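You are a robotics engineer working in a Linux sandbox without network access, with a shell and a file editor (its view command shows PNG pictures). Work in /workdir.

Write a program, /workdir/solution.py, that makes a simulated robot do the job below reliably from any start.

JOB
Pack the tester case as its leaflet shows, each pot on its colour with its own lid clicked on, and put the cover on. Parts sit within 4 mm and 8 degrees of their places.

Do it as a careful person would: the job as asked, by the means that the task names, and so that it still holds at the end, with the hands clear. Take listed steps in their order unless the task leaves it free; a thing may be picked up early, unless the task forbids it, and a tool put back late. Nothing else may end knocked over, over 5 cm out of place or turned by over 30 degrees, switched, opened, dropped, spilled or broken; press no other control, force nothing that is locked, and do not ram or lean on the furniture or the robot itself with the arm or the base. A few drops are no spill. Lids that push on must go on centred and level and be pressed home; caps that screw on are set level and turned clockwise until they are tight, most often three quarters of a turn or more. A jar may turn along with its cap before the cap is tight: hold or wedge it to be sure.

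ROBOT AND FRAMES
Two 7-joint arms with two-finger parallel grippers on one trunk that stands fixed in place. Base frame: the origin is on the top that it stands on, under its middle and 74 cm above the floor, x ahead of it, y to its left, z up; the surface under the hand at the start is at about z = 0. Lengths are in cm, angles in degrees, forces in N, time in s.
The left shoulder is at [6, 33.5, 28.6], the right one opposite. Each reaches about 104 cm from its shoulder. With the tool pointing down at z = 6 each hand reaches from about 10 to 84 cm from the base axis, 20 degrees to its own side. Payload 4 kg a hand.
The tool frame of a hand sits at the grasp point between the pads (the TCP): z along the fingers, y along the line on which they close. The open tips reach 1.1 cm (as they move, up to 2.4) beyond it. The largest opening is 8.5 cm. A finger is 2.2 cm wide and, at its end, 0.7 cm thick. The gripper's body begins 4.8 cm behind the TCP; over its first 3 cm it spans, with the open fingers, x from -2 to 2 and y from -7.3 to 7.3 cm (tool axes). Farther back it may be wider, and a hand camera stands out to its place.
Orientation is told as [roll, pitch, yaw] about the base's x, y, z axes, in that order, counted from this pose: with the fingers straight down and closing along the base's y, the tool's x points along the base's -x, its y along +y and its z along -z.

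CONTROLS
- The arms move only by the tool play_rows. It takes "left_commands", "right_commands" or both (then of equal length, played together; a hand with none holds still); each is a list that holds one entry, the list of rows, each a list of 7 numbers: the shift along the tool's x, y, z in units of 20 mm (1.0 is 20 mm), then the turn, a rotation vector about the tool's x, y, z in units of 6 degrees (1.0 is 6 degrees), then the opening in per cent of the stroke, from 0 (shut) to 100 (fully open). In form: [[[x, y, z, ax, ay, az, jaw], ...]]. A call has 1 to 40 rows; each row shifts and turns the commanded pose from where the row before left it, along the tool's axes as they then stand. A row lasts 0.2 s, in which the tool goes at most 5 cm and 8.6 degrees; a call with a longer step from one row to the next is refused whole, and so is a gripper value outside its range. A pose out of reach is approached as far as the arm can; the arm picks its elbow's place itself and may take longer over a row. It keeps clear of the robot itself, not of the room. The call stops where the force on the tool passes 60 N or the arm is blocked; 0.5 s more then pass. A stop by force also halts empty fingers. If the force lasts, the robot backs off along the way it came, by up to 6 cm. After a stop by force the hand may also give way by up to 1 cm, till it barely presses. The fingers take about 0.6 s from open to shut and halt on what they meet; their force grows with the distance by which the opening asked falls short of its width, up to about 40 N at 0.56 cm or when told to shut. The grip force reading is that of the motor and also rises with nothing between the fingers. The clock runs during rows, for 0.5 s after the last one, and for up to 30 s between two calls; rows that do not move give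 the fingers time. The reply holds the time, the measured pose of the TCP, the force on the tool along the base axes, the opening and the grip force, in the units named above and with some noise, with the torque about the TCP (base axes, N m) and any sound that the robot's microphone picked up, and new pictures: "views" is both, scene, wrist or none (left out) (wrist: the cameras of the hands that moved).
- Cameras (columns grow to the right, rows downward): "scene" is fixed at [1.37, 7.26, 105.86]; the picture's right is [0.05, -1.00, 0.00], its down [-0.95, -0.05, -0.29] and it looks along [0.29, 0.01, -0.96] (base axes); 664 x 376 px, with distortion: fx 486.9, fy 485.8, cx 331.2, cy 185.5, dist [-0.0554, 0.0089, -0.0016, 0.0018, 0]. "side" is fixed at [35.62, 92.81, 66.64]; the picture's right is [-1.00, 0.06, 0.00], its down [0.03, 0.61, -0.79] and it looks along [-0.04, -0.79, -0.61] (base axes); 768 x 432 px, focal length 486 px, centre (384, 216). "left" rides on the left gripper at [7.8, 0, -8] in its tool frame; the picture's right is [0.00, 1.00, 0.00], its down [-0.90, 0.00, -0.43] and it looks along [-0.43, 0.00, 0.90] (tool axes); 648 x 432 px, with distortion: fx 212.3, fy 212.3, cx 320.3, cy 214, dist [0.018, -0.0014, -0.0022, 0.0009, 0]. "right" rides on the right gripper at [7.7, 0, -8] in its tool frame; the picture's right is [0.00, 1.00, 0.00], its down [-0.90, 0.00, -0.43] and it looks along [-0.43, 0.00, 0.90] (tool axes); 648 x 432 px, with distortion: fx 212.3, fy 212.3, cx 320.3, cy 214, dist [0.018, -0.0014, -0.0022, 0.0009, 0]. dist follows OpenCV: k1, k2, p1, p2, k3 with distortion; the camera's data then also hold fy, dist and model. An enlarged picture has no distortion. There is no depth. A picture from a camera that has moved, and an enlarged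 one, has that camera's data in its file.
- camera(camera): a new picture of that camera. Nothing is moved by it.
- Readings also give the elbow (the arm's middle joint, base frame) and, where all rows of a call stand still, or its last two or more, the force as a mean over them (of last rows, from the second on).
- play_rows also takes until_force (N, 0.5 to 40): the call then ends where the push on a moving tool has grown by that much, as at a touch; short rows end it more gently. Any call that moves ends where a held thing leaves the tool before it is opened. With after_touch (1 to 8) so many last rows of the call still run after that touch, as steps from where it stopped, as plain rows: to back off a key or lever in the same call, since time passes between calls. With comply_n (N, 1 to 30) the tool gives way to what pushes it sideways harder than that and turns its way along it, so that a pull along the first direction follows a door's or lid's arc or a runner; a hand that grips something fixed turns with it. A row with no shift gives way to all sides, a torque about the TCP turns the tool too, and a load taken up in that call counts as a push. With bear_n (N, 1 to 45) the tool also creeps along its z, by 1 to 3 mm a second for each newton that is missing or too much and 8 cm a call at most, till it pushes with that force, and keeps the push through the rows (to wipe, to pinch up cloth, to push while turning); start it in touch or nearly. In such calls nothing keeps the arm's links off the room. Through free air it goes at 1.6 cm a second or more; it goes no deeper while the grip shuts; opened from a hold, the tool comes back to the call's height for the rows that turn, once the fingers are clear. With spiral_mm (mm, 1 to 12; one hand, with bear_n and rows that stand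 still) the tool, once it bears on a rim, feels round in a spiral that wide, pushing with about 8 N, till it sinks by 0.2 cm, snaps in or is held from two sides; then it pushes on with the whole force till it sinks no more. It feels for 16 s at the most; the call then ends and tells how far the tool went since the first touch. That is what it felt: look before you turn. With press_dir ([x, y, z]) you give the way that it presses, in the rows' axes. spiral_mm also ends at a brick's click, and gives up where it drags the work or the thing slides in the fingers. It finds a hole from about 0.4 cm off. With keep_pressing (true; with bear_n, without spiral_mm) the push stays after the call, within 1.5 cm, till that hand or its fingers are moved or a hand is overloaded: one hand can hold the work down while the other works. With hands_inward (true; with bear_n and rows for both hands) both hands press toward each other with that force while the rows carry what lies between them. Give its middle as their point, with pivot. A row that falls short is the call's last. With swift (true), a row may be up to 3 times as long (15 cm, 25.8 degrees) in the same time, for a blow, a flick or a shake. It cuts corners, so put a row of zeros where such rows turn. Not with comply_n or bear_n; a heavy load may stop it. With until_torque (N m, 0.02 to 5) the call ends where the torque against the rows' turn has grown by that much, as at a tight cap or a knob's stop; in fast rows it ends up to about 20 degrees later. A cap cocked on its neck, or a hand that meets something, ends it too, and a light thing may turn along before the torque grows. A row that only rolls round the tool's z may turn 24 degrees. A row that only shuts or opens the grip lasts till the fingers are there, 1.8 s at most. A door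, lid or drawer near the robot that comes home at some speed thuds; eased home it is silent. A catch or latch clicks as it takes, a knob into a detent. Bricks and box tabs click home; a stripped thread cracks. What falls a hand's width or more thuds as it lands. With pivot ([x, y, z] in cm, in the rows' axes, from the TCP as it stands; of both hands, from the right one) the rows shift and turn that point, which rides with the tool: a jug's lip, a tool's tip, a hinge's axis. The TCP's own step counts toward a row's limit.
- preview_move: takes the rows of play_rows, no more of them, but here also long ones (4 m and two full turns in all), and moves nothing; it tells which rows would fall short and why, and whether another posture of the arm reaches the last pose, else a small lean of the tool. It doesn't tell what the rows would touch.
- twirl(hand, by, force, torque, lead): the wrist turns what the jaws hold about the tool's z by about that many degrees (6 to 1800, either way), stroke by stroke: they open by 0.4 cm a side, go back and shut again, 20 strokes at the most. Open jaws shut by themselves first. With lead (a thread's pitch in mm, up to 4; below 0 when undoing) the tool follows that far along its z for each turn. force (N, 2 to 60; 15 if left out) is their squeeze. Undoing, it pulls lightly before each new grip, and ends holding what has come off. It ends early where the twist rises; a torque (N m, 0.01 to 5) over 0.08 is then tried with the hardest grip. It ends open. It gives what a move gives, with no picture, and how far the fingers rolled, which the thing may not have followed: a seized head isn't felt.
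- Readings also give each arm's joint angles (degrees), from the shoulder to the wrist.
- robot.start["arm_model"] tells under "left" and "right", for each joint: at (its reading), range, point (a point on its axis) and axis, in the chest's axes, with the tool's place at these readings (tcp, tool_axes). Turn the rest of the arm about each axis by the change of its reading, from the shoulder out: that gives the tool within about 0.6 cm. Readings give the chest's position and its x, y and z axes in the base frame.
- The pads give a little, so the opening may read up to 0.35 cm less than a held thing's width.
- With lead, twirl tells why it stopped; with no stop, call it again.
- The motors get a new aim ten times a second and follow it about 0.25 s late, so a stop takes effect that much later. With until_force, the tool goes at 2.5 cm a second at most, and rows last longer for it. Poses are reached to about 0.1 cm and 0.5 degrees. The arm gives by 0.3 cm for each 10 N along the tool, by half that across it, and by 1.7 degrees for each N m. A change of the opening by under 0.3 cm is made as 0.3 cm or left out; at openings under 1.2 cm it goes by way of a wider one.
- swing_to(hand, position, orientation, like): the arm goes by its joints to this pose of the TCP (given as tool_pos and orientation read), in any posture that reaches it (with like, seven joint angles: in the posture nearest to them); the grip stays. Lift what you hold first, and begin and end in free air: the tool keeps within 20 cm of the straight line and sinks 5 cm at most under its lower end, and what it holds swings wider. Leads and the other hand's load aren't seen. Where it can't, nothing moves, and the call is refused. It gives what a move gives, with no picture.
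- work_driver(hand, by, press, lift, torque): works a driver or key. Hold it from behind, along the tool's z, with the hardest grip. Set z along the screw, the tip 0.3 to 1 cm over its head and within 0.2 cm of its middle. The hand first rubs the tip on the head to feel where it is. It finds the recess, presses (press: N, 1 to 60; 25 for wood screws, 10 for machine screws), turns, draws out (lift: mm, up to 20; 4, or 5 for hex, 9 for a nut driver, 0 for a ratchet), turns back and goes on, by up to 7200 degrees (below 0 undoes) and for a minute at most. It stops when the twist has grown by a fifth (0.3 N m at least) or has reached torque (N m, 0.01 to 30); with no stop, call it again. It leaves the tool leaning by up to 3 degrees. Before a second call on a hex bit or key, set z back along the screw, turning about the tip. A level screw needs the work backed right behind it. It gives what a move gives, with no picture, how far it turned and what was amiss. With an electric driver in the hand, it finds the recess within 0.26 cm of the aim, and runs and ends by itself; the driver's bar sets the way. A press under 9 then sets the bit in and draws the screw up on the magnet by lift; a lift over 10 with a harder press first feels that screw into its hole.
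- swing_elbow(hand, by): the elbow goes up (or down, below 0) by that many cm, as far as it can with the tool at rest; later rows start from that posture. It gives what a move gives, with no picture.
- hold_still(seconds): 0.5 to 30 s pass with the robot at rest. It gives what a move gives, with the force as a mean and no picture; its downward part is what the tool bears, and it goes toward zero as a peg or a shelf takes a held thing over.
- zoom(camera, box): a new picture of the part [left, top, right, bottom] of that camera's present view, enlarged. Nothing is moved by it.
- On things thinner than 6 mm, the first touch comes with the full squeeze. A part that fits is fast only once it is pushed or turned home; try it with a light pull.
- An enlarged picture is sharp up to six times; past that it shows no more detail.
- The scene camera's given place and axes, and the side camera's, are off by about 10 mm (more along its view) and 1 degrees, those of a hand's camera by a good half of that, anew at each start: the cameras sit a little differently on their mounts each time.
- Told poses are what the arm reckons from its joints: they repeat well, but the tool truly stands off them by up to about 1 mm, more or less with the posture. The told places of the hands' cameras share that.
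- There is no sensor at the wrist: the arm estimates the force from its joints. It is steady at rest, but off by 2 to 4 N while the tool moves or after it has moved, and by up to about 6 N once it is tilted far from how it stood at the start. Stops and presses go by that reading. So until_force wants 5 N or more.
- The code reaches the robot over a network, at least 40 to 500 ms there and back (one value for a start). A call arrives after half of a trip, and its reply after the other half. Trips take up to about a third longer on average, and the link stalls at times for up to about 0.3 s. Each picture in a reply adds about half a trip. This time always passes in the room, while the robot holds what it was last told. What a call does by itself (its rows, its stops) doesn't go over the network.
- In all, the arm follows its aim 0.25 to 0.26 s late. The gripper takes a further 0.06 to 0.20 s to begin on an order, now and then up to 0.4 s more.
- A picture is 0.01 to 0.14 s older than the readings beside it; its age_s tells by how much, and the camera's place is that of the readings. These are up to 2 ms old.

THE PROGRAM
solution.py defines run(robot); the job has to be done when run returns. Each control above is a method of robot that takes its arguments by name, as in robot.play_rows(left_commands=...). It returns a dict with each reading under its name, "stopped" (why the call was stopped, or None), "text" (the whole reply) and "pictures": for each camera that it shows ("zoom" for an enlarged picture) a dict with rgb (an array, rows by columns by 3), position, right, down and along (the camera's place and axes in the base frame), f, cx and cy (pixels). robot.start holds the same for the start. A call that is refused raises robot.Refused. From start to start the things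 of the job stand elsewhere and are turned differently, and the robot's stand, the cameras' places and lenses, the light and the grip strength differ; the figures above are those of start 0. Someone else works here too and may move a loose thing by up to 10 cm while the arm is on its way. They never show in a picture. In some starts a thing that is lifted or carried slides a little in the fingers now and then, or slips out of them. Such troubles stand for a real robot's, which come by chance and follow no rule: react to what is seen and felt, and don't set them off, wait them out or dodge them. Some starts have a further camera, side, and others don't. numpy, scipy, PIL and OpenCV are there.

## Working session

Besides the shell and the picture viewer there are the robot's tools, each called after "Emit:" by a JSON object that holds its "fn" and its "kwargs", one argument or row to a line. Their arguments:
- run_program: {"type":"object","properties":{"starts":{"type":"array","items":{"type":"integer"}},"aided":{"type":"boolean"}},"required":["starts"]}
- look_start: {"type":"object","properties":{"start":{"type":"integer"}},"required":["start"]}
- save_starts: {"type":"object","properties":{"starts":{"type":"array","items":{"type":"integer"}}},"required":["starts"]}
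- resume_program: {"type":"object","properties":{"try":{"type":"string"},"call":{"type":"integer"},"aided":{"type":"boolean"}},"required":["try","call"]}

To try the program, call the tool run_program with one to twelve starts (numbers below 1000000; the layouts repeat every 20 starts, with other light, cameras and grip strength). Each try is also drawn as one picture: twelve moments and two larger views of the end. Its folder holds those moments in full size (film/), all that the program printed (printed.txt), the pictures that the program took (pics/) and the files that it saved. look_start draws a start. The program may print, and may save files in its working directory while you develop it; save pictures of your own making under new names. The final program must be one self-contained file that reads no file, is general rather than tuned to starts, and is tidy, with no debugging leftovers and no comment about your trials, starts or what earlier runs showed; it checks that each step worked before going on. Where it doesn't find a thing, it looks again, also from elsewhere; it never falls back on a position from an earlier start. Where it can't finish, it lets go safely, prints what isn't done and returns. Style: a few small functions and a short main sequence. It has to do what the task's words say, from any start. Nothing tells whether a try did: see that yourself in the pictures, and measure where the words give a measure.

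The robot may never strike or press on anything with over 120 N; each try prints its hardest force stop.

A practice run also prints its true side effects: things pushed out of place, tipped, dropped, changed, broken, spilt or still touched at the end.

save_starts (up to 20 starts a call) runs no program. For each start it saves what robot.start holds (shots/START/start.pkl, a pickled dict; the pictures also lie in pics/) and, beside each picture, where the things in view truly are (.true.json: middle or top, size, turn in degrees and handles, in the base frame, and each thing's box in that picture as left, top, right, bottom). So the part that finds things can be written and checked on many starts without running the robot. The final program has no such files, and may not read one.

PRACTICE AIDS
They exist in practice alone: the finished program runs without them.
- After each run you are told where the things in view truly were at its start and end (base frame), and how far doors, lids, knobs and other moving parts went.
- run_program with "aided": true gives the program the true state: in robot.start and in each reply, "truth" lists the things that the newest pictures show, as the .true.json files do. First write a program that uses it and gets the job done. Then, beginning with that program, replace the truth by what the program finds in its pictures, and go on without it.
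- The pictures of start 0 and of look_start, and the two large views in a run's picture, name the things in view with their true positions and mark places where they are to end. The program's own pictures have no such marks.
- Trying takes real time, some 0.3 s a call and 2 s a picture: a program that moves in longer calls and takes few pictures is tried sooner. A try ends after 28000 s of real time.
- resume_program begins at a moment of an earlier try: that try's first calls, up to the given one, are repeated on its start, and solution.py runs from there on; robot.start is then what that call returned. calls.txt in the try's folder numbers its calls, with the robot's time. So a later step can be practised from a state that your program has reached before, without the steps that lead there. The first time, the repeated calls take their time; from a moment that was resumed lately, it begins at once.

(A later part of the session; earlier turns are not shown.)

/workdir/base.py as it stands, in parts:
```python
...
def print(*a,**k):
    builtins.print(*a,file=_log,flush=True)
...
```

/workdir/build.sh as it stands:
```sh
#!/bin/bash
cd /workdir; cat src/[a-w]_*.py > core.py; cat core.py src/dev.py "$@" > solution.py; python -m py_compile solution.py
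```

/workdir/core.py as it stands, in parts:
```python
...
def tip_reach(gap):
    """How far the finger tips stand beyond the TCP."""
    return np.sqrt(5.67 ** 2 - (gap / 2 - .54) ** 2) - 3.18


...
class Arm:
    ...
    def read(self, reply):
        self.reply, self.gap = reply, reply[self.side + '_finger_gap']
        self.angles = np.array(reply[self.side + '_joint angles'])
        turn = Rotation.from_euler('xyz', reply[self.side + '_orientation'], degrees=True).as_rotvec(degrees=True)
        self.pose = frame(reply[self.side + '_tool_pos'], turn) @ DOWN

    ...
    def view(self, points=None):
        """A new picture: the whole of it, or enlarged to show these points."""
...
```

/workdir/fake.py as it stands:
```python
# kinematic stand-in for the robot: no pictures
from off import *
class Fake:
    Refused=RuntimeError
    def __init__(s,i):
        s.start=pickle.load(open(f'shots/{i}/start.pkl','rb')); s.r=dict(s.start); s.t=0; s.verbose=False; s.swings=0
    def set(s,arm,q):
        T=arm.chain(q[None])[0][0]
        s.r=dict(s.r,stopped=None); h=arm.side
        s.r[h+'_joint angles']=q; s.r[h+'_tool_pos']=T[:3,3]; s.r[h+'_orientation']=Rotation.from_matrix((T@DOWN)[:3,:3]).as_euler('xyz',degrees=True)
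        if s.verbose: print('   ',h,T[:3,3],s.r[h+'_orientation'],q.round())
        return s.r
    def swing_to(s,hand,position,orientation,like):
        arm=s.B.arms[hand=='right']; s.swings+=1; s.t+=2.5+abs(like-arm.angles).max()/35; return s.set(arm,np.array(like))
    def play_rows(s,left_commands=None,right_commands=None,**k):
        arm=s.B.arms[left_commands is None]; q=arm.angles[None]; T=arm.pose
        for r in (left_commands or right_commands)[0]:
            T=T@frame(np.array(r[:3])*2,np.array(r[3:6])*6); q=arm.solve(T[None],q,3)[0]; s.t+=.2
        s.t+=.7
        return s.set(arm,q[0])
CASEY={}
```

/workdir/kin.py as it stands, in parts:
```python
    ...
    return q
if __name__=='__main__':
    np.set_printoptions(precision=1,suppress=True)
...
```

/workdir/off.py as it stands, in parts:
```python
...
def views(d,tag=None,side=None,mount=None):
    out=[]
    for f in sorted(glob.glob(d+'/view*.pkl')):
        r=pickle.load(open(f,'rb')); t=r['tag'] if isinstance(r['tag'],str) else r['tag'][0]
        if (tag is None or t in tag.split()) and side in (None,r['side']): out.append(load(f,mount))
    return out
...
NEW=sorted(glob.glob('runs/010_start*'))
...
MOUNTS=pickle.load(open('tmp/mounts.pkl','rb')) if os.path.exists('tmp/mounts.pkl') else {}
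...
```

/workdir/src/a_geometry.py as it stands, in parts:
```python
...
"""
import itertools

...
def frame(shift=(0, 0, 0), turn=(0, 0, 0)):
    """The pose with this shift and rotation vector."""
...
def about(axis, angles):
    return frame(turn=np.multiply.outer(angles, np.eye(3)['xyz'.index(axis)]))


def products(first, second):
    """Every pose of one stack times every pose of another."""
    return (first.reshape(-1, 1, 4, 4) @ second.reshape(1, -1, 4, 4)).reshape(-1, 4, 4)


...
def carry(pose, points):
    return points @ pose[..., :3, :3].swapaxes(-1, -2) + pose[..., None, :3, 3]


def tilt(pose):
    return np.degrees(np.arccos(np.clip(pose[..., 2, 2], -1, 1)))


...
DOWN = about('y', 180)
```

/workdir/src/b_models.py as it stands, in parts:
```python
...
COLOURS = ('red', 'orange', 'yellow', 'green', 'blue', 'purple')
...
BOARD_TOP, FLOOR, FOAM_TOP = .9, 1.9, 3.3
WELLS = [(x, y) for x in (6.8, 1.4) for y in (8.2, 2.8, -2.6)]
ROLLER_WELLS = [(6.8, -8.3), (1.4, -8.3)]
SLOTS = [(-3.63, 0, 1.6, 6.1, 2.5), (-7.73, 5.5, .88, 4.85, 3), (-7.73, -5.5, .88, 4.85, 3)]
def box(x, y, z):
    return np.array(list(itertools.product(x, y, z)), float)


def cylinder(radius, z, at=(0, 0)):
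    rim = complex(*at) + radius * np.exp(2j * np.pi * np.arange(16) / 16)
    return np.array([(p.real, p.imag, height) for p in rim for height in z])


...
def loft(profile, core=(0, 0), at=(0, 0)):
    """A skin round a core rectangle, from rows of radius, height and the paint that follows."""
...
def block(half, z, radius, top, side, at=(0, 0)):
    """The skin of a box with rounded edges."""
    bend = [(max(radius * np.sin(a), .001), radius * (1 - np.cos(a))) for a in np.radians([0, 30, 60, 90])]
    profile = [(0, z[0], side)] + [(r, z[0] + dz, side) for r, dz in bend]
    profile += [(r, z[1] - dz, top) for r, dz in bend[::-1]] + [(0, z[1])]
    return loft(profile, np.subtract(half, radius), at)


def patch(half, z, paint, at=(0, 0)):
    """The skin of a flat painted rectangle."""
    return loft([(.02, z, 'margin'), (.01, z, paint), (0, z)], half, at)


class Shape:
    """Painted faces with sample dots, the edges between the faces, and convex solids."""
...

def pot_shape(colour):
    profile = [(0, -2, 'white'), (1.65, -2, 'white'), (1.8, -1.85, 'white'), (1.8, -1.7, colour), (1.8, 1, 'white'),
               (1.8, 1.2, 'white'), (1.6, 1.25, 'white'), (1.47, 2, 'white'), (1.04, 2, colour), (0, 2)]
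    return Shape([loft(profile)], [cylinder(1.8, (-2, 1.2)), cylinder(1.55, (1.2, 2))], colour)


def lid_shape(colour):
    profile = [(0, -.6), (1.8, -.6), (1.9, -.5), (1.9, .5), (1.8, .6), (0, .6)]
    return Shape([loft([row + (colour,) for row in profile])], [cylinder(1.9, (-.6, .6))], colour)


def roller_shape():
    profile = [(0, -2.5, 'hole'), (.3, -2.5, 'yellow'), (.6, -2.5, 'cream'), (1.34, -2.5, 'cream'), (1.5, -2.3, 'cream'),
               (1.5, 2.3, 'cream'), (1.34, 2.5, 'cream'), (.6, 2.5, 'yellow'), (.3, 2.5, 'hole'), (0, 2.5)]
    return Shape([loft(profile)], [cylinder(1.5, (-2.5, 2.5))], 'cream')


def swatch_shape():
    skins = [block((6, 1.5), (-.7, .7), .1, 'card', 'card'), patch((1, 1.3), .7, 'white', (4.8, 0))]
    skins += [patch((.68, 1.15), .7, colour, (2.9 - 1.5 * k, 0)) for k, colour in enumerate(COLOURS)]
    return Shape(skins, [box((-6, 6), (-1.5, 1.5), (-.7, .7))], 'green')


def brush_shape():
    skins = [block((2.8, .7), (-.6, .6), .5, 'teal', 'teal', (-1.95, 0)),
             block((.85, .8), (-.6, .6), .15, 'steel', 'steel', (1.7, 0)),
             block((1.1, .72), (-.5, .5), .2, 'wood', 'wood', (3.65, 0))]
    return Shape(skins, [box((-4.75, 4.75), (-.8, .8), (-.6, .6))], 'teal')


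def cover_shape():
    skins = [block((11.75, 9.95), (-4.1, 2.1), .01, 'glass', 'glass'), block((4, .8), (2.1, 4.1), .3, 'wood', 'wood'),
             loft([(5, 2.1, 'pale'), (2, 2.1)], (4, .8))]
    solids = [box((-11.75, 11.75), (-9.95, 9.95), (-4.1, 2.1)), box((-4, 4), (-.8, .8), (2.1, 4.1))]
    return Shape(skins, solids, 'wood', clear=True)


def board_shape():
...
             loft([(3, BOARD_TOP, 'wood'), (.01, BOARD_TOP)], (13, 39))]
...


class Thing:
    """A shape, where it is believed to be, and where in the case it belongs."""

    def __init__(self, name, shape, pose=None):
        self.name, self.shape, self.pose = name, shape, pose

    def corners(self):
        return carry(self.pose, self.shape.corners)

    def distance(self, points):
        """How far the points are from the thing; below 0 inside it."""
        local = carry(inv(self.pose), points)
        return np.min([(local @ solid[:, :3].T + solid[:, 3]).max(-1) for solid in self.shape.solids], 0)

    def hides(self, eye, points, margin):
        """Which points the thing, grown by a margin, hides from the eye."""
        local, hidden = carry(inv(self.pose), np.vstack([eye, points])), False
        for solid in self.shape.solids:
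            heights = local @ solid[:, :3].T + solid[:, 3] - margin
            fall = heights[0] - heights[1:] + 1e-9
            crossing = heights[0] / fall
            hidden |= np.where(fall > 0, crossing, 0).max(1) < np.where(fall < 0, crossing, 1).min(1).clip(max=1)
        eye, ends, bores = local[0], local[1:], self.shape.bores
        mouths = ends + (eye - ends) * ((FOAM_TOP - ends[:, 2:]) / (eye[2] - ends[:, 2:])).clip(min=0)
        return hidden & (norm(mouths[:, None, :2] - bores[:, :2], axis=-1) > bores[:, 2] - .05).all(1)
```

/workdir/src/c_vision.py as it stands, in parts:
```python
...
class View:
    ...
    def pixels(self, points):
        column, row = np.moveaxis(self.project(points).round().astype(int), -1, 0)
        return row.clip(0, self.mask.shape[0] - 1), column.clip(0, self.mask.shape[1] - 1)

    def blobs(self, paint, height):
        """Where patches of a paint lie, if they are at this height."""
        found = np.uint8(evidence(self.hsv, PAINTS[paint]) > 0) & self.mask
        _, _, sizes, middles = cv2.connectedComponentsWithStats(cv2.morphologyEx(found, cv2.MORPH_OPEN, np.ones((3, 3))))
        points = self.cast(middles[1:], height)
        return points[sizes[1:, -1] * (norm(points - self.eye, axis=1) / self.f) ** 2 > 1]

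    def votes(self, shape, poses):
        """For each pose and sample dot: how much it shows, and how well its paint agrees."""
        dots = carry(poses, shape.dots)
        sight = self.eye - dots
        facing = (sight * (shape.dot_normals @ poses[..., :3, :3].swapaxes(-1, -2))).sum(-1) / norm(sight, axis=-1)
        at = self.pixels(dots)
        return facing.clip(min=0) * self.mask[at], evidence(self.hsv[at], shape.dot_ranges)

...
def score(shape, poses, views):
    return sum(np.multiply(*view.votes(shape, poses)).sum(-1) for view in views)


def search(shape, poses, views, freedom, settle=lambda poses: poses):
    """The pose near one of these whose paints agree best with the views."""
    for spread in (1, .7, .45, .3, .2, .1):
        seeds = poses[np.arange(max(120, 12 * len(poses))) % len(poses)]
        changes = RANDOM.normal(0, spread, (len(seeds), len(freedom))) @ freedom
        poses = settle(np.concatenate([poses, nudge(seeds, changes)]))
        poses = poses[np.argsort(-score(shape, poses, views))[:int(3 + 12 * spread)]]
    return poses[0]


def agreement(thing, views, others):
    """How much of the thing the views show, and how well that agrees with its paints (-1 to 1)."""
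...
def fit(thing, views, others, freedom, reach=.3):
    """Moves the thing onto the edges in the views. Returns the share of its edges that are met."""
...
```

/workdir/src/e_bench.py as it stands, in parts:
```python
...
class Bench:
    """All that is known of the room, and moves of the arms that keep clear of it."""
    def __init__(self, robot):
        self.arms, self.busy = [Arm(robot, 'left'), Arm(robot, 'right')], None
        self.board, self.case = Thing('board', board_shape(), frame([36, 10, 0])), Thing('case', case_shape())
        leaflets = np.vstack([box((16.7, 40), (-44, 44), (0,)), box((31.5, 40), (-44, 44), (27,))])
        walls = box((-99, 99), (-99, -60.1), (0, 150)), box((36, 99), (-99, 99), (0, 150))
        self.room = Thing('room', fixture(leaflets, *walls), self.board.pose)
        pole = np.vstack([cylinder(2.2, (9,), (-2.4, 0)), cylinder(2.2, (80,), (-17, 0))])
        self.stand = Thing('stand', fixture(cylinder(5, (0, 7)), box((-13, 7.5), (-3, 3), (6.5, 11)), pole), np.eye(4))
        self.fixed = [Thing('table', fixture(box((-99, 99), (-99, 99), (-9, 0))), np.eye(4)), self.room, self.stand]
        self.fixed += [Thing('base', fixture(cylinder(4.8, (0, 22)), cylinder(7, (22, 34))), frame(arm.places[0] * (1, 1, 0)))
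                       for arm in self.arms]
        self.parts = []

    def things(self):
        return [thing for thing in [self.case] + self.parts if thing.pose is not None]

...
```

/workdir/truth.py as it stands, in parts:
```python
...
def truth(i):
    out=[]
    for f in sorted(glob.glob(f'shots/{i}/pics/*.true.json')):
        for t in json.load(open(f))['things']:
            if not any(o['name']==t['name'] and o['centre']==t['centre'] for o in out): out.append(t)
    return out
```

```bash
cd /workdir && python - <<'E'
s=open('src/b_models.py').read()
a=s.index('def pot_shape'); b=s.index('def board_shape')
s=s[:a]+'''def pot_shape(colour):
    profile = [(0, -2, 'white'), (1.65, -2, 'white'), (1.8, -1.85, 'white'), (1.8, -1.65, colour), (1.8, .96, 'white'),
               (1.8, 1.2, 'white'), (1.6, 1.25, 'white'), (1.47, 2, 'white'), (1.05, 2, colour), (0, 2)]
    return Shape([loft(profile)], [cylinder(1.8, (-2, 1.2)), cylinder(1.55, (1.2, 2))], colour)


def lid_shape(colour):
    profile = [(0, -.6), (1.8, -.6), (1.9, -.5), (1.9, .5), (1.8, .6), (0, .6)]
    return Shape([loft([row + (colour,) for row in profile])], [cylinder(1.9, (-.6, .6))], colour)


def roller_shape():
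    profile = [(0, -2.5, 'hole'), (.3, -2.5, 'yellow'), (.6, -2.5, 'cream'), (1.32, -2.5, 'cream'), (1.5, -2.3, 'cream'),
               (1.5, 2.3, 'cream'), (1.32, 2.5, 'cream'), (.6, 2.5, 'yellow'), (.3, 2.5, 'hole'), (0, 2.5)]
    return Shape([loft(profile)], [cylinder(1.5, (-2.5, 2.5))], 'cream')


def swatch_shape():
    skins = [block((6, 1.5), (-.7, .7), .14, 'card', 'card'), loft([(.01, .7, 'white'), (0, .7)], (1, 1.3), (4.8, 0))]
    skins += [patch((.65, 1.13), .71, colour, (2.94 - 1.5 * k, 0)) for k, colour in enumerate(COLOURS)]
    return Shape(skins, [box((-6, 6), (-1.5, 1.5), (-.7, .7))], 'green')


def brush_shape():
    pieces = [(-1.93, 2.83, .57, .58, .43, 'teal'), (1.8, .84, .79, .53, .12, 'steel'), (3.7, 1.05, .75, .45, .25, 'wood')]
    return Shape([block((long, wide), (-tall, tall), radius, paint, paint, (x, 0)) for x, long, wide, tall, radius, paint in pieces],
                 [box((x - long, x + long), (-wide, wide), (-tall, tall)) + (0, 0, 0) for x, long, wide, tall, *_ in pieces], 'teal')


def cover_shape():
    skins = [block((11.75, 9.95), (-4.1, 1.8), .01, 'glass', 'glass'), block((4, .79), (1.8, 4.15), .28, 'wood', 'wood'),
             loft([(5, 1.8, 'pale'), (2, 1.8)], (4, .8))]
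    solids = [box((-11.75, 11.75), (-9.95, 9.95), (-4.1, 1.8)), box((-4, 4), (-.8, .8), (1.8, 4.15))]
    return Shape(skins, solids, 'wood', clear=True)


'''.replace(" + (0, 0, 0)","")+s[b:]
s=s.replace('''    """A shape, where it is believed to be, and where in the case it belongs."""''','''    """A shape and where it is believed to be."""''')
s=s.replace('''        heights = local @ solid[:, :3].T + solid[:, 3] - margin
''','''        heights = local @ solid[:, :3].T + solid[:, 3] - margin
''')
s+='''

class Part(Thing):
    """A thing to be packed: its seat in the case, the ways it can rest, and the ways to hold it."""

    def __init__(self, name, shape, seat, rests, symmetries, width, grips):
        super().__init__(name, shape)
        self.seat, self.rests, self.symmetries, self.width, self.grips = seat, rests, symmetries, width, grips
        self.packed = False


def grips(width, lowest, leans, along=(0,), turns=(0,)):
    """Tool poses that close along a part's y, lean about it, and reach down to this height of the part."""
    poses = []
    for lean, x, turn in itertools.product(leans, along, turns):
        sine, cosine = np.sin(np.radians(lean)), np.cos(np.radians(lean))
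        corner = np.clip(1.55 * sine, -1.1, 1.1)
        on_pad = frame([-corner, 0, -tip_reach(width)])
        poses.append(frame([x, 0, lowest + 1.1 * abs(sine) - corner * sine]) @ about('z', turn) @ about('y', -lean) @ DOWN @ on_pad)
    return np.array(poses)


def leaflet():
    """The parts in the order of the leaflet."""
    spin, flat, flip = about('z', np.arange(0, 360, 15)), about('y', [0]), about('x', [0, 180])
    steep, slight = (0, -15, 15, -30, 30, -45, 45, -60, 60), (0, -12, 12, -25, 25)
    parts = [Part(f'{colour} pot', pot_shape(colour), frame([*well, 3.9]), about('y', [0, 90, 180]), spin, 3.6,
                  grips(3.6, -.2, steep)) for colour, well in zip(COLOURS, WELLS)]
    parts += [Part(f'{colour} lid', lid_shape(colour), frame([*well, 5.7]), about('y', [0, 90]), spin, 3.8,
                   grips(3.8, -.38, slight)) for colour, well in zip(COLOURS, WELLS)]
    roller, brush = roller_shape(), brush_shape()
    parts += [Part('roller', roller, frame([*well, 4.4]), about('y', [0, 90]), products(spin, flip), 3,
                   grips(3, -.3, steep)) for well in ROLLER_WELLS]
    parts += [Part('swatch book', swatch_shape(), frame([*SLOTS[0][:2], 4], [0, 0, 90]), flat, flat, 3,
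                   grips(3, -.4, slight, (0, -1, 1), (0, 180)))]
    parts += [Part('brush', brush, frame([*slot[:2], 3.9], [0, 0, -90]), flat, flip, 1.55,
                   grips(1.55, -.35, slight, (0, -1.3, 1.3), (0, 180))) for slot in SLOTS[1:]]
    return parts + [Part('cover', cover_shape(), frame([0, 0, 6], [0, 0, 90]), flat, about('z', [0, 180]), 1.6,
                         grips(1.6, 2.3, slight))]
'''
s=s.replace("sine, cosine = np.sin(np.radians(lean)), np.cos(np.radians(lean))","sine = np.sin(np.radians(lean))")
open('src/b_models.py','w').write(s)
s=open('src/e_bench.py').read()
s=s.replace("        self.parts = []\n","        self.parts = leaflet()\n")
open('src/e_bench.py','w').write(s)
E
cat > src/f_finding.py <<'E'


# ---------------------------------------------------------------- finding the parts

YAWS = about('z', np.arange(0, 360, 20))


def ground(bench, points, part=None):
    """The height of what lies under these points."""
    heights, cover = np.zeros(points.shape[:-1]), bench.parts[-1]
    for thing, half, top in ((bench.board, (16.5, 42.5), BOARD_TOP), (bench.case, (9.5, 11.3), FOAM_TOP)):
        if thing.pose is not None and thing is not part:
            heights[(abs(carry(inv(thing.pose), points)[..., :2]) < half).all(-1)] = top
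    return heights


def settled(bench, part, poses):
    """The poses, raised or lowered till the part touches the ground."""
    corners, poses = carry(poses, part.shape.corners), poses.copy()
    poses[..., 2, 3] += (ground(bench, corners) - corners[..., 2]).max(-1)
    return poses


def refit(bench, part, poses, views, spread=1.):
    """Fits the part to the views, starting from the best of these poses. Returns how sure the fit is."""
    shape, others = part.shape, [thing for thing in bench.things() if thing is not part] + [part]
    around = poses[0, :3, 3] + (shape.radius + spread) * cylinder(1, (0,))
    uneven = np.ptp(ground(bench, around)) > 0
    turn = 25 / shape.radius
    freedom = np.diag([.7, .7, 0, turn * uneven, turn * uneven, turn]) * spread
    part.pose = search(shape, poses, views, freedom, lambda poses: settled(bench, part, poses))
    support = fit(part, views, others, np.diag([.3, .3, .01 + .1 * uneven, turn / 2 * uneven, turn / 2 * uneven, turn / 2]))
    return support, *agreement(part, views, others)


def candidates(bench, part, views):
    """Poses in which the views show a part like this one."""
    shape, spots, found = part.shape, [], []
    key = shape.dots[shape.dot_paints == shape.key].mean(0)
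    height = shape.corners[:, 2].max() / 2 - shape.corners[:, 2].min() + key[2] / 2 + BOARD_TOP
    for spot in np.vstack([view.blobs(shape.key, height) for view in views]):
        on_table = -12 < spot[0] and bench.room.distance(spot[None] * (1, 1, 0))[0] > 0 and spot[1] < 75
        if on_table and all(norm(spot - other) > 1.5 for other in spots):
            spots.append(spot)
    for spot, rest in itertools.product(spots, part.rests):
        poses = settled(bench, part, frame(spot) @ YAWS @ rest @ frame(-key))
        seeing = [view for view in views if view.mask[view.pixels(spot)]]
        scores = score(shape, poses, seeing)
        weights = sum(view.votes(shape, poses[scores.argmax()])[0].sum() for view in seeing)
        if scores.max() > -.4 * weights:
            trial = copy.copy(part)
            found.append((*refit(bench, trial, poses[np.argsort(-scores)[:4]], seeing), trial.pose))
    return found
E
sed -i 's/^import itertools/import copy\nimport itertools/' src/a_geometry.py
python - <<'E'
import re
s=open('/workdir/src/c_vision.py').read()
s=s.replace('''        poses = poses[np.argsort(-score(shape, poses, views))[:int(3 + 12 * spread)]]''','''        poses = poses[np.argsort(-score(shape, poses, views))[:int(3 + 12 * spread)]]''')
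open('/workdir/src/c_vision.py','w').write(s)
E
./build.sh; cat > t_find.py <<'E'
from fake import *
import time,sys
def bench_for(d):
    i=int(d.split('start')[1]); F=Fake(i); B=F.B=Bench(F); B.case.pose=MOUNTS[d]['case']; B.board.pose=B.room.pose=B.case.pose@frame([5.5,0,0]); return B,truth(i)
def tname(n): return n.replace('tester','pot').replace('mini ','').replace('case ','')
if __name__=='__main__':
  for d in NEW[int(sys.argv[1]):int(sys.argv[2])]:
    B,T=bench_for(d); V=views(d,'survey',mount=MOUNTS[d]); t0=time.time(); seen=set()
    for p in B.parts:
        if p.name in seen: continue
        seen.add(p.name); C=sorted(candidates(B,p,V),key=lambda c:-c[2]); tt=[t for t in T if tname(t['name'])==p.name]
        print(d[-2:],p.name,len(C),' | '.join('%.2f %.0f %.2f e%.1f t%.0f'%(s,n,a,min([norm(P[:3,3]-t['centre']) for t in tt],default=-1),tilt(P)) for s,n,a,P in C[:4]),[t['tilt'] for t in tt])
    print(time.time()-t0)
E
python t_find.py 0 2
```

```text
10 red pot 12 0.44 70 0.59 e0.1 t0 | 0.41 69 0.10 e11.8 t90 | 0.51 69 0.06 e11.7 t90 | 0.20 74 -0.03 e12.3 t180 [0]
10 orange pot 39 0.55 108 0.49 e0.1 t0 | 0.25 112 0.39 e3.3 t180 | 0.04 145 0.39 e7.5 t180 | 0.08 186 0.34 e8.3 t180 [0]
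10 yellow pot 9 0.67 99 0.45 e0.4 t18 | 0.16 111 0.39 e3.6 t165 | 0.38 71 0.11 e32.8 t90 | 0.48 105 0.10 e0.3 t78 [0]
10 green pot 18 0.62 149 0.91 e0.1 t0 | 0.55 149 0.86 e0.0 t0 | 0.28 152 0.56 e1.7 t180 | 0.24 153 0.55 e1.5 t180 [0]
10 blue pot 11 0.47 103 0.49 e0.4 t9 | 0.56 104 0.09 e1.1 t156 | 0.58 107 0.07 e0.5 t78 | 0.18 65 0.03 e7.8 t0 [0]
10 purple pot 11 0.69 88 0.59 e0.0 t0 | 0.47 71 0.20 e23.3 t90 | 0.50 70 0.10 e23.0 t90 | 0.49 88 0.05 e0.8 t180 [0]
10 red lid 9 0.92 97 0.79 e0.1 t0 | 0.53 79 0.72 e1.6 t90 | 0.59 53 0.20 e12.9 t90 | 0.54 53 0.20 e12.5 t90 [0]
10 orange lid 11 0.53 45 0.94 e103.3 t0 | 0.43 49 0.93 e102.0 t90 | 0.42 69 0.79 e1.8 t90 | 0.75 91 0.73 e0.1 t0 [0]
10 yellow lid 9 0.80 103 0.99 e0.1 t0 | 0.37 69 0.89 e1.4 t90 | 0.50 97 0.16 e33.3 t81 | 0.49 88 0.13 e33.1 t90 [0]
10 green lid 13 0.90 99 0.85 e0.1 t0 | 0.46 69 0.76 e1.6 t90 | 0.62 142 0.32 e27.7 t90 | 0.49 132 0.25 e27.8 t90 [0]
10 blue lid 8 0.11 60 0.17 e-1.0 t90 | 0.29 62 0.15 e-1.0 t90 | 0.48 61 0.08 e-1.0 t108 | 0.85 103 -0.08 e-1.0 t0 []
10 purple lid 8 0.82 101 0.77 e-1.0 t0 | 0.37 62 0.71 e-1.0 t90 | 0.52 102 0.07 e-1.0 t90 | 0.53 89 0.02 e-1.0 t90 []
10 roller 166 0.28 72 0.90 e11.7 t90 | 0.09 114 0.83 e69.2 t90 | 0.28 113 0.82 e53.8 t90 | 0.49 143 0.80 e53.0 t90 [0, 0]
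10 swatch book 1 0.91 274 0.62 e0.2 t7 [0]
10 brush 2 0.83 111 0.63 e0.2 t3 | 0.55 129 0.62 e3.7 t8 [0, 0]
10 cover 29 0.41 176 0.92 e1.0 t4 | 0.38 138 0.54 e26.6 t0 | 0.36 238 0.54 e39.8 t2 | 0.29 386 0.53 e37.6 t4 [0]
41.045851707458496
12 red pot 10 0.28 75 0.51 e18.8 t165 | 0.33 69 0.40 e18.7 t80 | 0.48 76 0.39 e18.9 t11 | 0.32 72 0.37 e19.2 t91 [0]
12 orange pot 32 0.41 39 0.55 e32.0 t38 | 0.50 34 0.44 e30.8 t86 | 0.00 39 0.35 e62.2 t90 | 0.46 145 0.34 e0.3 t12 [0]
12 yellow pot 11 0.62 97 0.21 e0.1 t0 | 0.61 69 0.17 e26.7 t90 | 0.51 70 0.16 e27.1 t90 | 0.60 69 -0.04 e33.5 t156 [0]
12 green pot 17 0.72 153 0.78 e0.2 t0 | 0.78 151 0.77 e0.1 t0 | 0.39 154 0.51 e1.3 t180 | 0.54 154 0.46 e1.3 t180 [0]
12 blue pot 13 0.59 109 0.57 e0.3 t0 | 0.49 68 0.33 e8.7 t90 | 0.51 68 0.29 e8.7 t90 | 0.33 65 0.18 e8.5 t0 [0]
12 purple pot 21 0.64 115 0.59 e0.6 t8 | 0.62 131 0.58 e0.3 t11 | 0.57 141 0.58 e1.8 t149 | 0.47 134 0.56 e1.9 t146 [0]
12 red lid 10 0.35 105 0.83 e0.9 t34 | 0.74 104 0.77 e1.3 t134 | 0.47 100 0.20 e19.7 t90 | 0.49 102 0.19 e19.8 t90 [0]
12 orange lid 22 0.65 85 0.82 e1.8 t110 | 0.79 93 0.78 e0.2 t2 | 0.00 50 0.47 e95.9 t90 | 0.00 42 0.19 e95.3 t0 [0]
12 yellow lid 10 0.81 103 0.98 e0.0 t0 | 0.50 70 0.92 e1.3 t90 | 0.59 88 0.11 e26.5 t90 | 0.66 85 0.05 e26.2 t90 [0]
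12 green lid 10 0.86 100 0.88 e0.2 t0 | 0.61 65 0.79 e1.5 t90 | 0.58 153 0.33 e35.7 t90 | 0.64 155 0.32 e35.4 t90 [0]
12 blue lid 7 0.46 121 0.65 e-1.0 t0 | 0.43 85 0.59 e-1.0 t90 | 0.64 96 0.01 e-1.0 t90 | 0.48 100 -0.04 e-1.0 t0 []
12 purple lid 10 0.87 104 0.87 e-1.0 t16 | 0.75 101 0.79 e-1.0 t145 | 0.50 170 0.01 e-1.0 t0 | 0.41 101 -0.00 e-1.0 t0 []
12 roller 149 0.27 72 0.92 e64.6 t90 | 0.31 112 0.88 e13.9 t90 | 0.30 112 0.88 e14.4 t90 | 0.26 112 0.87 e14.4 t90 [0, 0]
12 swatch book 2 0.96 275 0.85 e0.1 t5 | 0.53 464 -0.37 e69.8 t0 [0]
12 brush 3 0.82 134 0.76 e0.4 t4 | 0.81 157 0.66 e0.5 t4 | 0.88 132 0.64 e0.6 t7 [0, 0]
12 cover 26 0.57 252 0.93 e0.5 t4 | 0.37 298 0.65 e46.6 t0 | 0.41 298 0.60 e58.7 t1 | 0.34 193 0.56 e31.4 t1 [0]
39.72512626647949
```

```bash
cd /workdir && ls && wc -l src/* && cat src/a_geometry.py src/b_models.py
```

```text
__pycache__
base.py
build.sh
bundle.py
bundle2.py
col.py
core.py
fake.py
fitcase.py
geo.py
kin.py
mont.py
off.py
pics
prof.py
runs
shots
solution.py
src
start0
t_case.py
t_find.py
t_route.py
tmp
truth.py
   77 src/a_geometry.py
  223 src/b_models.py
  145 src/c_vision.py
  124 src/d_arm.py
   36 src/dev.py
  168 src/e_bench.py
   53 src/f_finding.py
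   46 src/x_collect.py
  872 total
"""Packs the tester case in the order of its leaflet and puts the cover on.

Every thing is a small painted 3-D model that is fitted to the pictures of the hand cameras.
Lengths are in cm and angles in degrees; poses are 4 x 4 matrices, singly or in stacks.
"""
import copy
import itertools

import cv2
import numpy as np
from numpy.linalg import inv, norm
from scipy.optimize import least_squares
from scipy.spatial import ConvexHull
from scipy.spatial.transform import Rotation

RANDOM = np.random.default_rng(0)


class Trouble(Exception):
    """A step did not work."""


# ---------------------------------------------------------------- poses

def frame(shift=(0, 0, 0), turn=(0, 0, 0)):
    """The pose with this shift and rotation vector."""
    shift, turn = np.broadcast_arrays(np.asarray(shift, float), np.radians(turn))
    pose = np.zeros(shift.shape[:-1] + (4, 4))
    pose[..., :3, :3] = Rotation.from_rotvec(turn.reshape(-1, 3)).as_matrix().reshape(turn.shape + (3,))
    pose[..., :3, 3], pose[..., 3, 3] = shift, 1
    return pose


def from_axes(axes, position):
    return np.vstack([np.column_stack([*axes, position]), [0, 0, 0, 1]])


def turn_of(pose):
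    return np.degrees(Rotation.from_matrix(pose[..., :3, :3]).as_rotvec())


def about(axis, angles):
    return frame(turn=np.multiply.outer(angles, np.eye(3)['xyz'.index(axis)]))


def products(first, second):
    """Every pose of one stack times every pose of another."""
    return (first.reshape(-1, 1, 4, 4) @ second.reshape(1, -1, 4, 4)).reshape(-1, 4, 4)


def nudge(pose, change):
    """The pose shifted, and turned on the spot, in the axes of the base."""
    moved = frame(turn=change[..., 3:]) @ pose
    moved[..., :3, 3] = pose[..., :3, 3] + change[..., :3]
    return moved


def raised(pose, height):
    return frame([0, 0, height]) @ pose


def carry(pose, points):
    return points @ pose[..., :3, :3].swapaxes(-1, -2) + pose[..., None, :3, 3]


def tilt(pose):
    return np.degrees(np.arccos(np.clip(pose[..., 2, 2], -1, 1)))


def line(start, end, step=4.8, turn=8.3):
    """Poses after start that lead straight to end."""
    change = np.r_[end[:3, 3] - start[:3, 3], turn_of(end @ inv(start))]
    count = int(max(norm(change[:3]) / step, norm(change[3:]) / turn)) + 1
    return nudge(start, np.outer(np.arange(1, count + 1) / count, change))


DOWN = about('y', 180)


# ---------------------------------------------------------------- models

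COLOURS = ('red', 'orange', 'yellow', 'green', 'blue', 'purple')
PAINTS = {  # ranges of hue, saturation and brightness after white balance
    'red': ((-14, 13), (.3, 2), (.1, 2)), 'orange': ((13, 35), (.6, 2), (.2, 2)),
    'yellow': ((37, 64), (.55, 2), (.2, 2)), 'green': ((72, 145), (.2, 2), (.1, 2)),
    'teal': ((152, 198), (.3, 2), (.1, 2)), 'blue': ((203, 248), (.25, 2), (.1, 2)),
    'purple': ((252, 325), (.2, 2), (.1, 2)), 'wood': ((24, 44), (.34, .66), (.25, 2)),
    'cream': ((28, 64), (.1, .38), (.3, 2)), 'white': ((-200, 200), (-1, .3), (.35, 2)),
    'foam': ((-200, 200), (-1, .35), (-1, .45)), 'pale': ((-200, 200), (-1, .32), (-1, 2))}
WOOD_RGB = np.array([185, 148, 100])
BOARD_TOP, FLOOR, FOAM_TOP = .9, 1.9, 3.3
WELLS = [(x, y) for x in (6.8, 1.4) for y in (8.2, 2.8, -2.6)]
ROLLER_WELLS = [(6.8, -8.3), (1.4, -8.3)]
SLOTS = [(-3.63, 0, 1.6, 6.1, 2.5), (-7.73, 5.5, .88, 4.85, 3), (-7.73, -5.5, .88, 4.85, 3)]


def box(x, y, z):
    return np.array(list(itertools.product(x, y, z)), float)


def cylinder(radius, z, at=(0, 0)):
    rim = complex(*at) + radius * np.exp(2j * np.pi * np.arange(16) / 16)
    return np.array([(p.real, p.imag, height) for p in rim for height in z])


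def planes(corners):
    return np.unique(ConvexHull(corners).equations.round(4), axis=0)


def loft(profile, core=(0, 0), at=(0, 0)):
    """A skin round a core rectangle, from rows of radius, height and the paint that follows."""
    rim = np.exp(2j * np.pi * (np.arange(40) + .5) / 40)
    corner = np.sign(rim.real) * core[0] + 1j * np.sign(rim.imag) * core[1]
    rings = np.array([complex(*at) + radius * rim + corner * (radius > 0) for radius, *_ in profile])
    heights = np.array([[row[1]] * len(rim) for row in profile])
    return np.stack([rings.real, rings.imag, heights], -1), [row[2] for row in profile[:-1]]


def block(half, z, radius, top, side, at=(0, 0)):
    """The skin of a box with rounded edges."""
    bend = [(max(radius * np.sin(a), .001), radius * (1 - np.cos(a))) for a in np.radians([0, 30, 60, 90])]
    profile = [(0, z[0], side)] + [(r, z[0] + dz, side) for r, dz in bend]
    profile += [(r, z[1] - dz, top) for r, dz in bend[::-1]] + [(0, z[1])]
    return loft(profile, np.subtract(half, radius), at)


def patch(half, z, paint, at=(0, 0)):
    """The skin of a flat painted rectangle."""
    return loft([(.02, z, 'margin'), (.01, z, paint), (0, z)], half, at)


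class Shape:
    """Painted faces with sample dots, the edges between the faces, and convex solids."""

    def __init__(self, skins, solids, key=None, clear=False, bores=np.zeros((0, 3))):
        self.key, self.clear, self.bores = key, clear, bores
        self.corners, self.solids = np.vstack(solids), [planes(solid) for solid in solids]
        self.radius = norm(self.corners, axis=1).max()
        quads, paints, sides = [], [], []
        for rings, band_paints in skins:
            ahead = np.roll(rings, -1, 1)
            number = len(paints) + np.arange(rings[1:, :, 0].size).reshape(len(rings) - 1, -1)
            quads.append(np.stack([rings[:-1], ahead[:-1], ahead[1:], rings[1:]], 2).reshape(-1, 4, 3))
            paints += list(np.repeat(band_paints, rings.shape[1]))
            sides += [(face, other, 1) for face, other in zip(number[1:].flat, number[:-1].flat)]
            sides += [(face, other, 3) for face, other in zip(number.flat, np.roll(number, 1, 1).flat)]
        quads, paints = np.concatenate(quads), np.array(paints)
        normals = np.cross(quads[:, 2] - quads[:, 0], quads[:, 3] - quads[:, 1]) / 2
        areas = norm(normals, axis=1) + 1e-12
        self.normals, self.middles = normals / areas[:, None], quads.mean(1)
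        self.ranges = np.array([PAINTS.get(paint, np.zeros((3, 2))) for paint in paints], float)
        self.sample_edges(quads, paints, np.array(sides))
        self.sample_faces(quads, paints, areas)

    def sample_edges(self, quads, paints, sides):
        starts = quads[sides[:, 0], 0]
        runs = quads[sides[:, 0], sides[:, 2]] - starts
        ends = np.cumsum(norm(runs, axis=1))
        marks = np.arange(0, ends[-1], .1 + self.radius / 40)
        edge = np.searchsorted(ends, marks, 'right')
        self.tangents = runs[edge] / norm(runs[edge], axis=1)[:, None]
        self.edges = starts[edge] + runs[edge] - self.tangents * (ends[edge] - marks)[:, None]
        self.between = sides[edge, :2]
        self.border = np.not_equal(*paints[self.between].T)

    def sample_faces(self, quads, paints, areas, count=160):
        share = np.array([areas[paints == paint].sum() ** -.5 * (paint in PAINTS) for paint in paints]) * areas
        ends = np.cumsum(share + 1e-12)
        face = np.searchsorted(ends, (np.arange(count) + .5) / count * ends[-1])
        u, v = RANDOM.random((2, count, 1))
        a, b, c, d = quads[face].swapaxes(0, 1)
        self.dots = (1 - v) * (a + u * (b - a)) + v * (d + u * (c - d))
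        self.dot_normals, self.dot_paints, self.dot_ranges = self.normals[face], paints[face], self.ranges[face]

    def outline(self, eye):
        """Which edge samples show as a contour or a change of paint, and which of their two faces show."""
        facing = (((eye - self.middles) * self.normals).sum(1) > 0)[self.between]
        return (facing.sum(1) == 1) | (facing.all(1) & self.border), facing


def case_shape():
    hull = [loft([(.01, z, 'shell'), (0, z)], half)[0][0] for half, z in
            (((10.15, 11.95), BOARD_TOP), ((10.15, 11.95), FLOOR), ((9.5, 11.3), FOAM_TOP), ((0, 0), FOAM_TOP))]
    skins = [(np.array(hull), ['shell'] * 3), loft([(.01, FOAM_TOP, 'foam'), (0, FOAM_TOP)], (9.4, 11.2))]
    bores = np.column_stack([WELLS + ROLLER_WELLS, [1.85] * 6 + [1.55] * 2])
    for (*at, radius), paint in zip(bores, COLOURS + ('base',) * 2):
        skins.append(loft([(radius + .1, FOAM_TOP, 'foam'), (radius, FOAM_TOP, 'foam'), (radius, FLOOR)], at=at))
        skins.append(loft([(1.6, FLOOR, 'base'), (1.5, FLOOR, paint), (0, FLOOR)], at=at))
    solids = [box((-10.15, 10.15), (-11.95, 11.95), (BOARD_TOP, FLOOR)), box((-9.5, 9.5), (-11.3, 11.3), (FLOOR, FOAM_TOP))]
    for (x, y, wide, long, gap), side in itertools.product(SLOTS, (1, -1)):
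        solids.append(box((x - wide - .3, x + wide + .3), (y + side * gap, y + side * (long + .3)), (FOAM_TOP, 3.8)))
    return Shape(skins, solids, 'blue', bores=bores)


def pot_shape(colour):
    profile = [(0, -2, 'white'), (1.65, -2, 'white'), (1.8, -1.85, 'white'), (1.8, -1.65, colour), (1.8, .96, 'white'),
               (1.8, 1.2, 'white'), (1.6, 1.25, 'white'), (1.47, 2, 'white'), (1.05, 2, colour), (0, 2)]
    return Shape([loft(profile)], [cylinder(1.8, (-2, 1.2)), cylinder(1.55, (1.2, 2))], colour)


def lid_shape(colour):
    profile = [(0, -.6), (1.8, -.6), (1.9, -.5), (1.9, .5), (1.8, .6), (0, .6)]
    return Shape([loft([row + (colour,) for row in profile])], [cylinder(1.9, (-.6, .6))], colour)


def roller_shape():
    profile = [(0, -2.5, 'hole'), (.3, -2.5, 'yellow'), (.6, -2.5, 'cream'), (1.32, -2.5, 'cream'), (1.5, -2.3, 'cream'),
               (1.5, 2.3, 'cream'), (1.32, 2.5, 'cream'), (.6, 2.5, 'yellow'), (.3, 2.5, 'hole'), (0, 2.5)]
    return Shape([loft(profile)], [cylinder(1.5, (-2.5, 2.5))], 'cream')


def swatch_shape():
    skins = [block((6, 1.5), (-.7, .7), .14, 'card', 'card'), loft([(.01, .7, 'white'), (0, .7)], (1, 1.3), (4.8, 0))]
    skins += [patch((.65, 1.13), .71, colour, (2.94 - 1.5 * k, 0)) for k, colour in enumerate(COLOURS)]
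    return Shape(skins, [box((-6, 6), (-1.5, 1.5), (-.7, .7))], 'green')


def brush_shape():
    pieces = [(-1.93, 2.83, .57, .58, .43, 'teal'), (1.8, .84, .79, .53, .12, 'steel'), (3.7, 1.05, .75, .45, .25, 'wood')]
    return Shape([block((long, wide), (-tall, tall), radius, paint, paint, (x, 0)) for x, long, wide, tall, radius, paint in pieces],
                 [box((x - long, x + long), (-wide, wide), (-tall, tall)) for x, long, wide, tall, *_ in pieces], 'teal')


def cover_shape():
    skins = [block((11.75, 9.95), (-4.1, 1.8), .01, 'glass', 'glass'), block((4, .79), (1.8, 4.15), .28, 'wood', 'wood'),
             loft([(5, 1.8, 'pale'), (2, 1.8)], (4, .8))]
    solids = [box((-11.75, 11.75), (-9.95, 9.95), (-4.1, 1.8)), box((-4, 4), (-.8, .8), (1.8, 4.15))]
    return Shape(skins, solids, 'wood', clear=True)


def board_shape():
    skins = [block((16.5, 42.5), (0, BOARD_TOP), .01, 'top', 'shade'), loft([(4, 0, 'pale'), (.5, 0)], (16.5, 42.5)),
             loft([(3, BOARD_TOP, 'wood'), (.01, BOARD_TOP)], (13, 39))]
    return Shape(skins, [box((-16.5, 16.5), (-42.5, 42.5), (-1, BOARD_TOP))])


class Thing:
    """A shape and where it is believed to be."""

    def __init__(self, name, shape, pose=None):
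        self.name, self.shape, self.pose = name, shape, pose

    def corners(self):
        return carry(self.pose, self.shape.corners)

    def distance(self, points):
        """How far the points are from the thing; below 0 inside it."""
        local = carry(inv(self.pose), points)
        return np.min([(local @ solid[:, :3].T + solid[:, 3]).max(-1) for solid in self.shape.solids], 0)

    def hides(self, eye, points, margin):
        """Which points the thing, grown by a margin, hides from the eye."""
        local, hidden = carry(inv(self.pose), np.vstack([eye, points])), False
        for solid in self.shape.solids:
            heights = local @ solid[:, :3].T + solid[:, 3] - margin
            fall = heights[0] - heights[1:] + 1e-9
            crossing = heights[0] / fall
            hidden |= np.where(fall > 0, crossing, 0).max(1) < np.where(fall < 0, crossing, 1).min(1).clip(max=1)
        eye, ends, bores = local[0], local[1:], self.shape.bores
        mouths = ends + (eye - ends) * ((FOAM_TOP - ends[:, 2:]) / (eye[2] - ends[:, 2:])).clip(min=0)
        return hidden & (norm(mouths[:, None, :2] - bores[:, :2], axis=-1) > bores[:, 2] - .05).all(1)


class Part(Thing):
    """A thing to be packed: its seat in the case, the ways it can rest, and the ways to hold it."""

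    def __init__(self, name, shape, seat, rests, symmetries, width, grips):
        super().__init__(name, shape)
        self.seat, self.rests, self.symmetries, self.width, self.grips = seat, rests, symmetries, width, grips
        self.packed = False


def grips(width, lowest, leans, along=(0,), turns=(0,)):
    """Tool poses that close along a part's y, lean about it, and reach down to this height of the part."""
    poses = []
    for lean, x, turn in itertools.product(leans, along, turns):
        sine = np.sin(np.radians(lean))
        corner = np.clip(1.55 * sine, -1.1, 1.1)
        on_pad = frame([-corner, 0, -tip_reach(width)])
        poses.append(frame([x, 0, lowest + 1.1 * abs(sine) - corner * sine]) @ about('z', turn) @ about('y', -lean) @ DOWN @ on_pad)
    return np.array(poses)


def leaflet():
    """The parts in the order of the leaflet."""
    spin, flat, flip = about('z', np.arange(0, 360, 15)), about('y', [0]), about('x', [0, 180])
    steep, slight = (0, -15, 15, -30, 30, -45, 45, -60, 60), (0, -12, 12, -25, 25)
    parts = [Part(f'{colour} pot', pot_shape(colour), frame([*well, 3.9]), about('y', [0, 90, 180]), spin, 3.6,
                  grips(3.6, -.2, steep)) for colour, well in zip(COLOURS, WELLS)]
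    parts += [Part(f'{colour} lid', lid_shape(colour), frame([*well, 5.7]), about('y', [0, 90]), spin, 3.8,
                   grips(3.8, -.38, slight)) for colour, well in zip(COLOURS, WELLS)]
    roller, brush = roller_shape(), brush_shape()
    parts += [Part('roller', roller, frame([*well, 4.4]), about('y', [0, 90]), products(spin, flip), 3,
                   grips(3, -.3, steep)) for well in ROLLER_WELLS]
    parts += [Part('swatch book', swatch_shape(), frame([*SLOTS[0][:2], 4], [0, 0, 90]), flat, flat, 3,
                   grips(3, -.4, slight, (0, -1, 1), (0, 180)))]
    parts += [Part('brush', brush, frame([*slot[:2], 3.9], [0, 0, -90]), flat, flip, 1.55,
                   grips(1.55, -.35, slight, (0, -1.3, 1.3), (0, 180))) for slot in SLOTS[1:]]
    return parts + [Part('cover', cover_shape(), frame([0, 0, 6], [0, 0, 90]), flat, about('z', [0, 180]), 1.6,
                         grips(1.6, 2.3, slight))]
```

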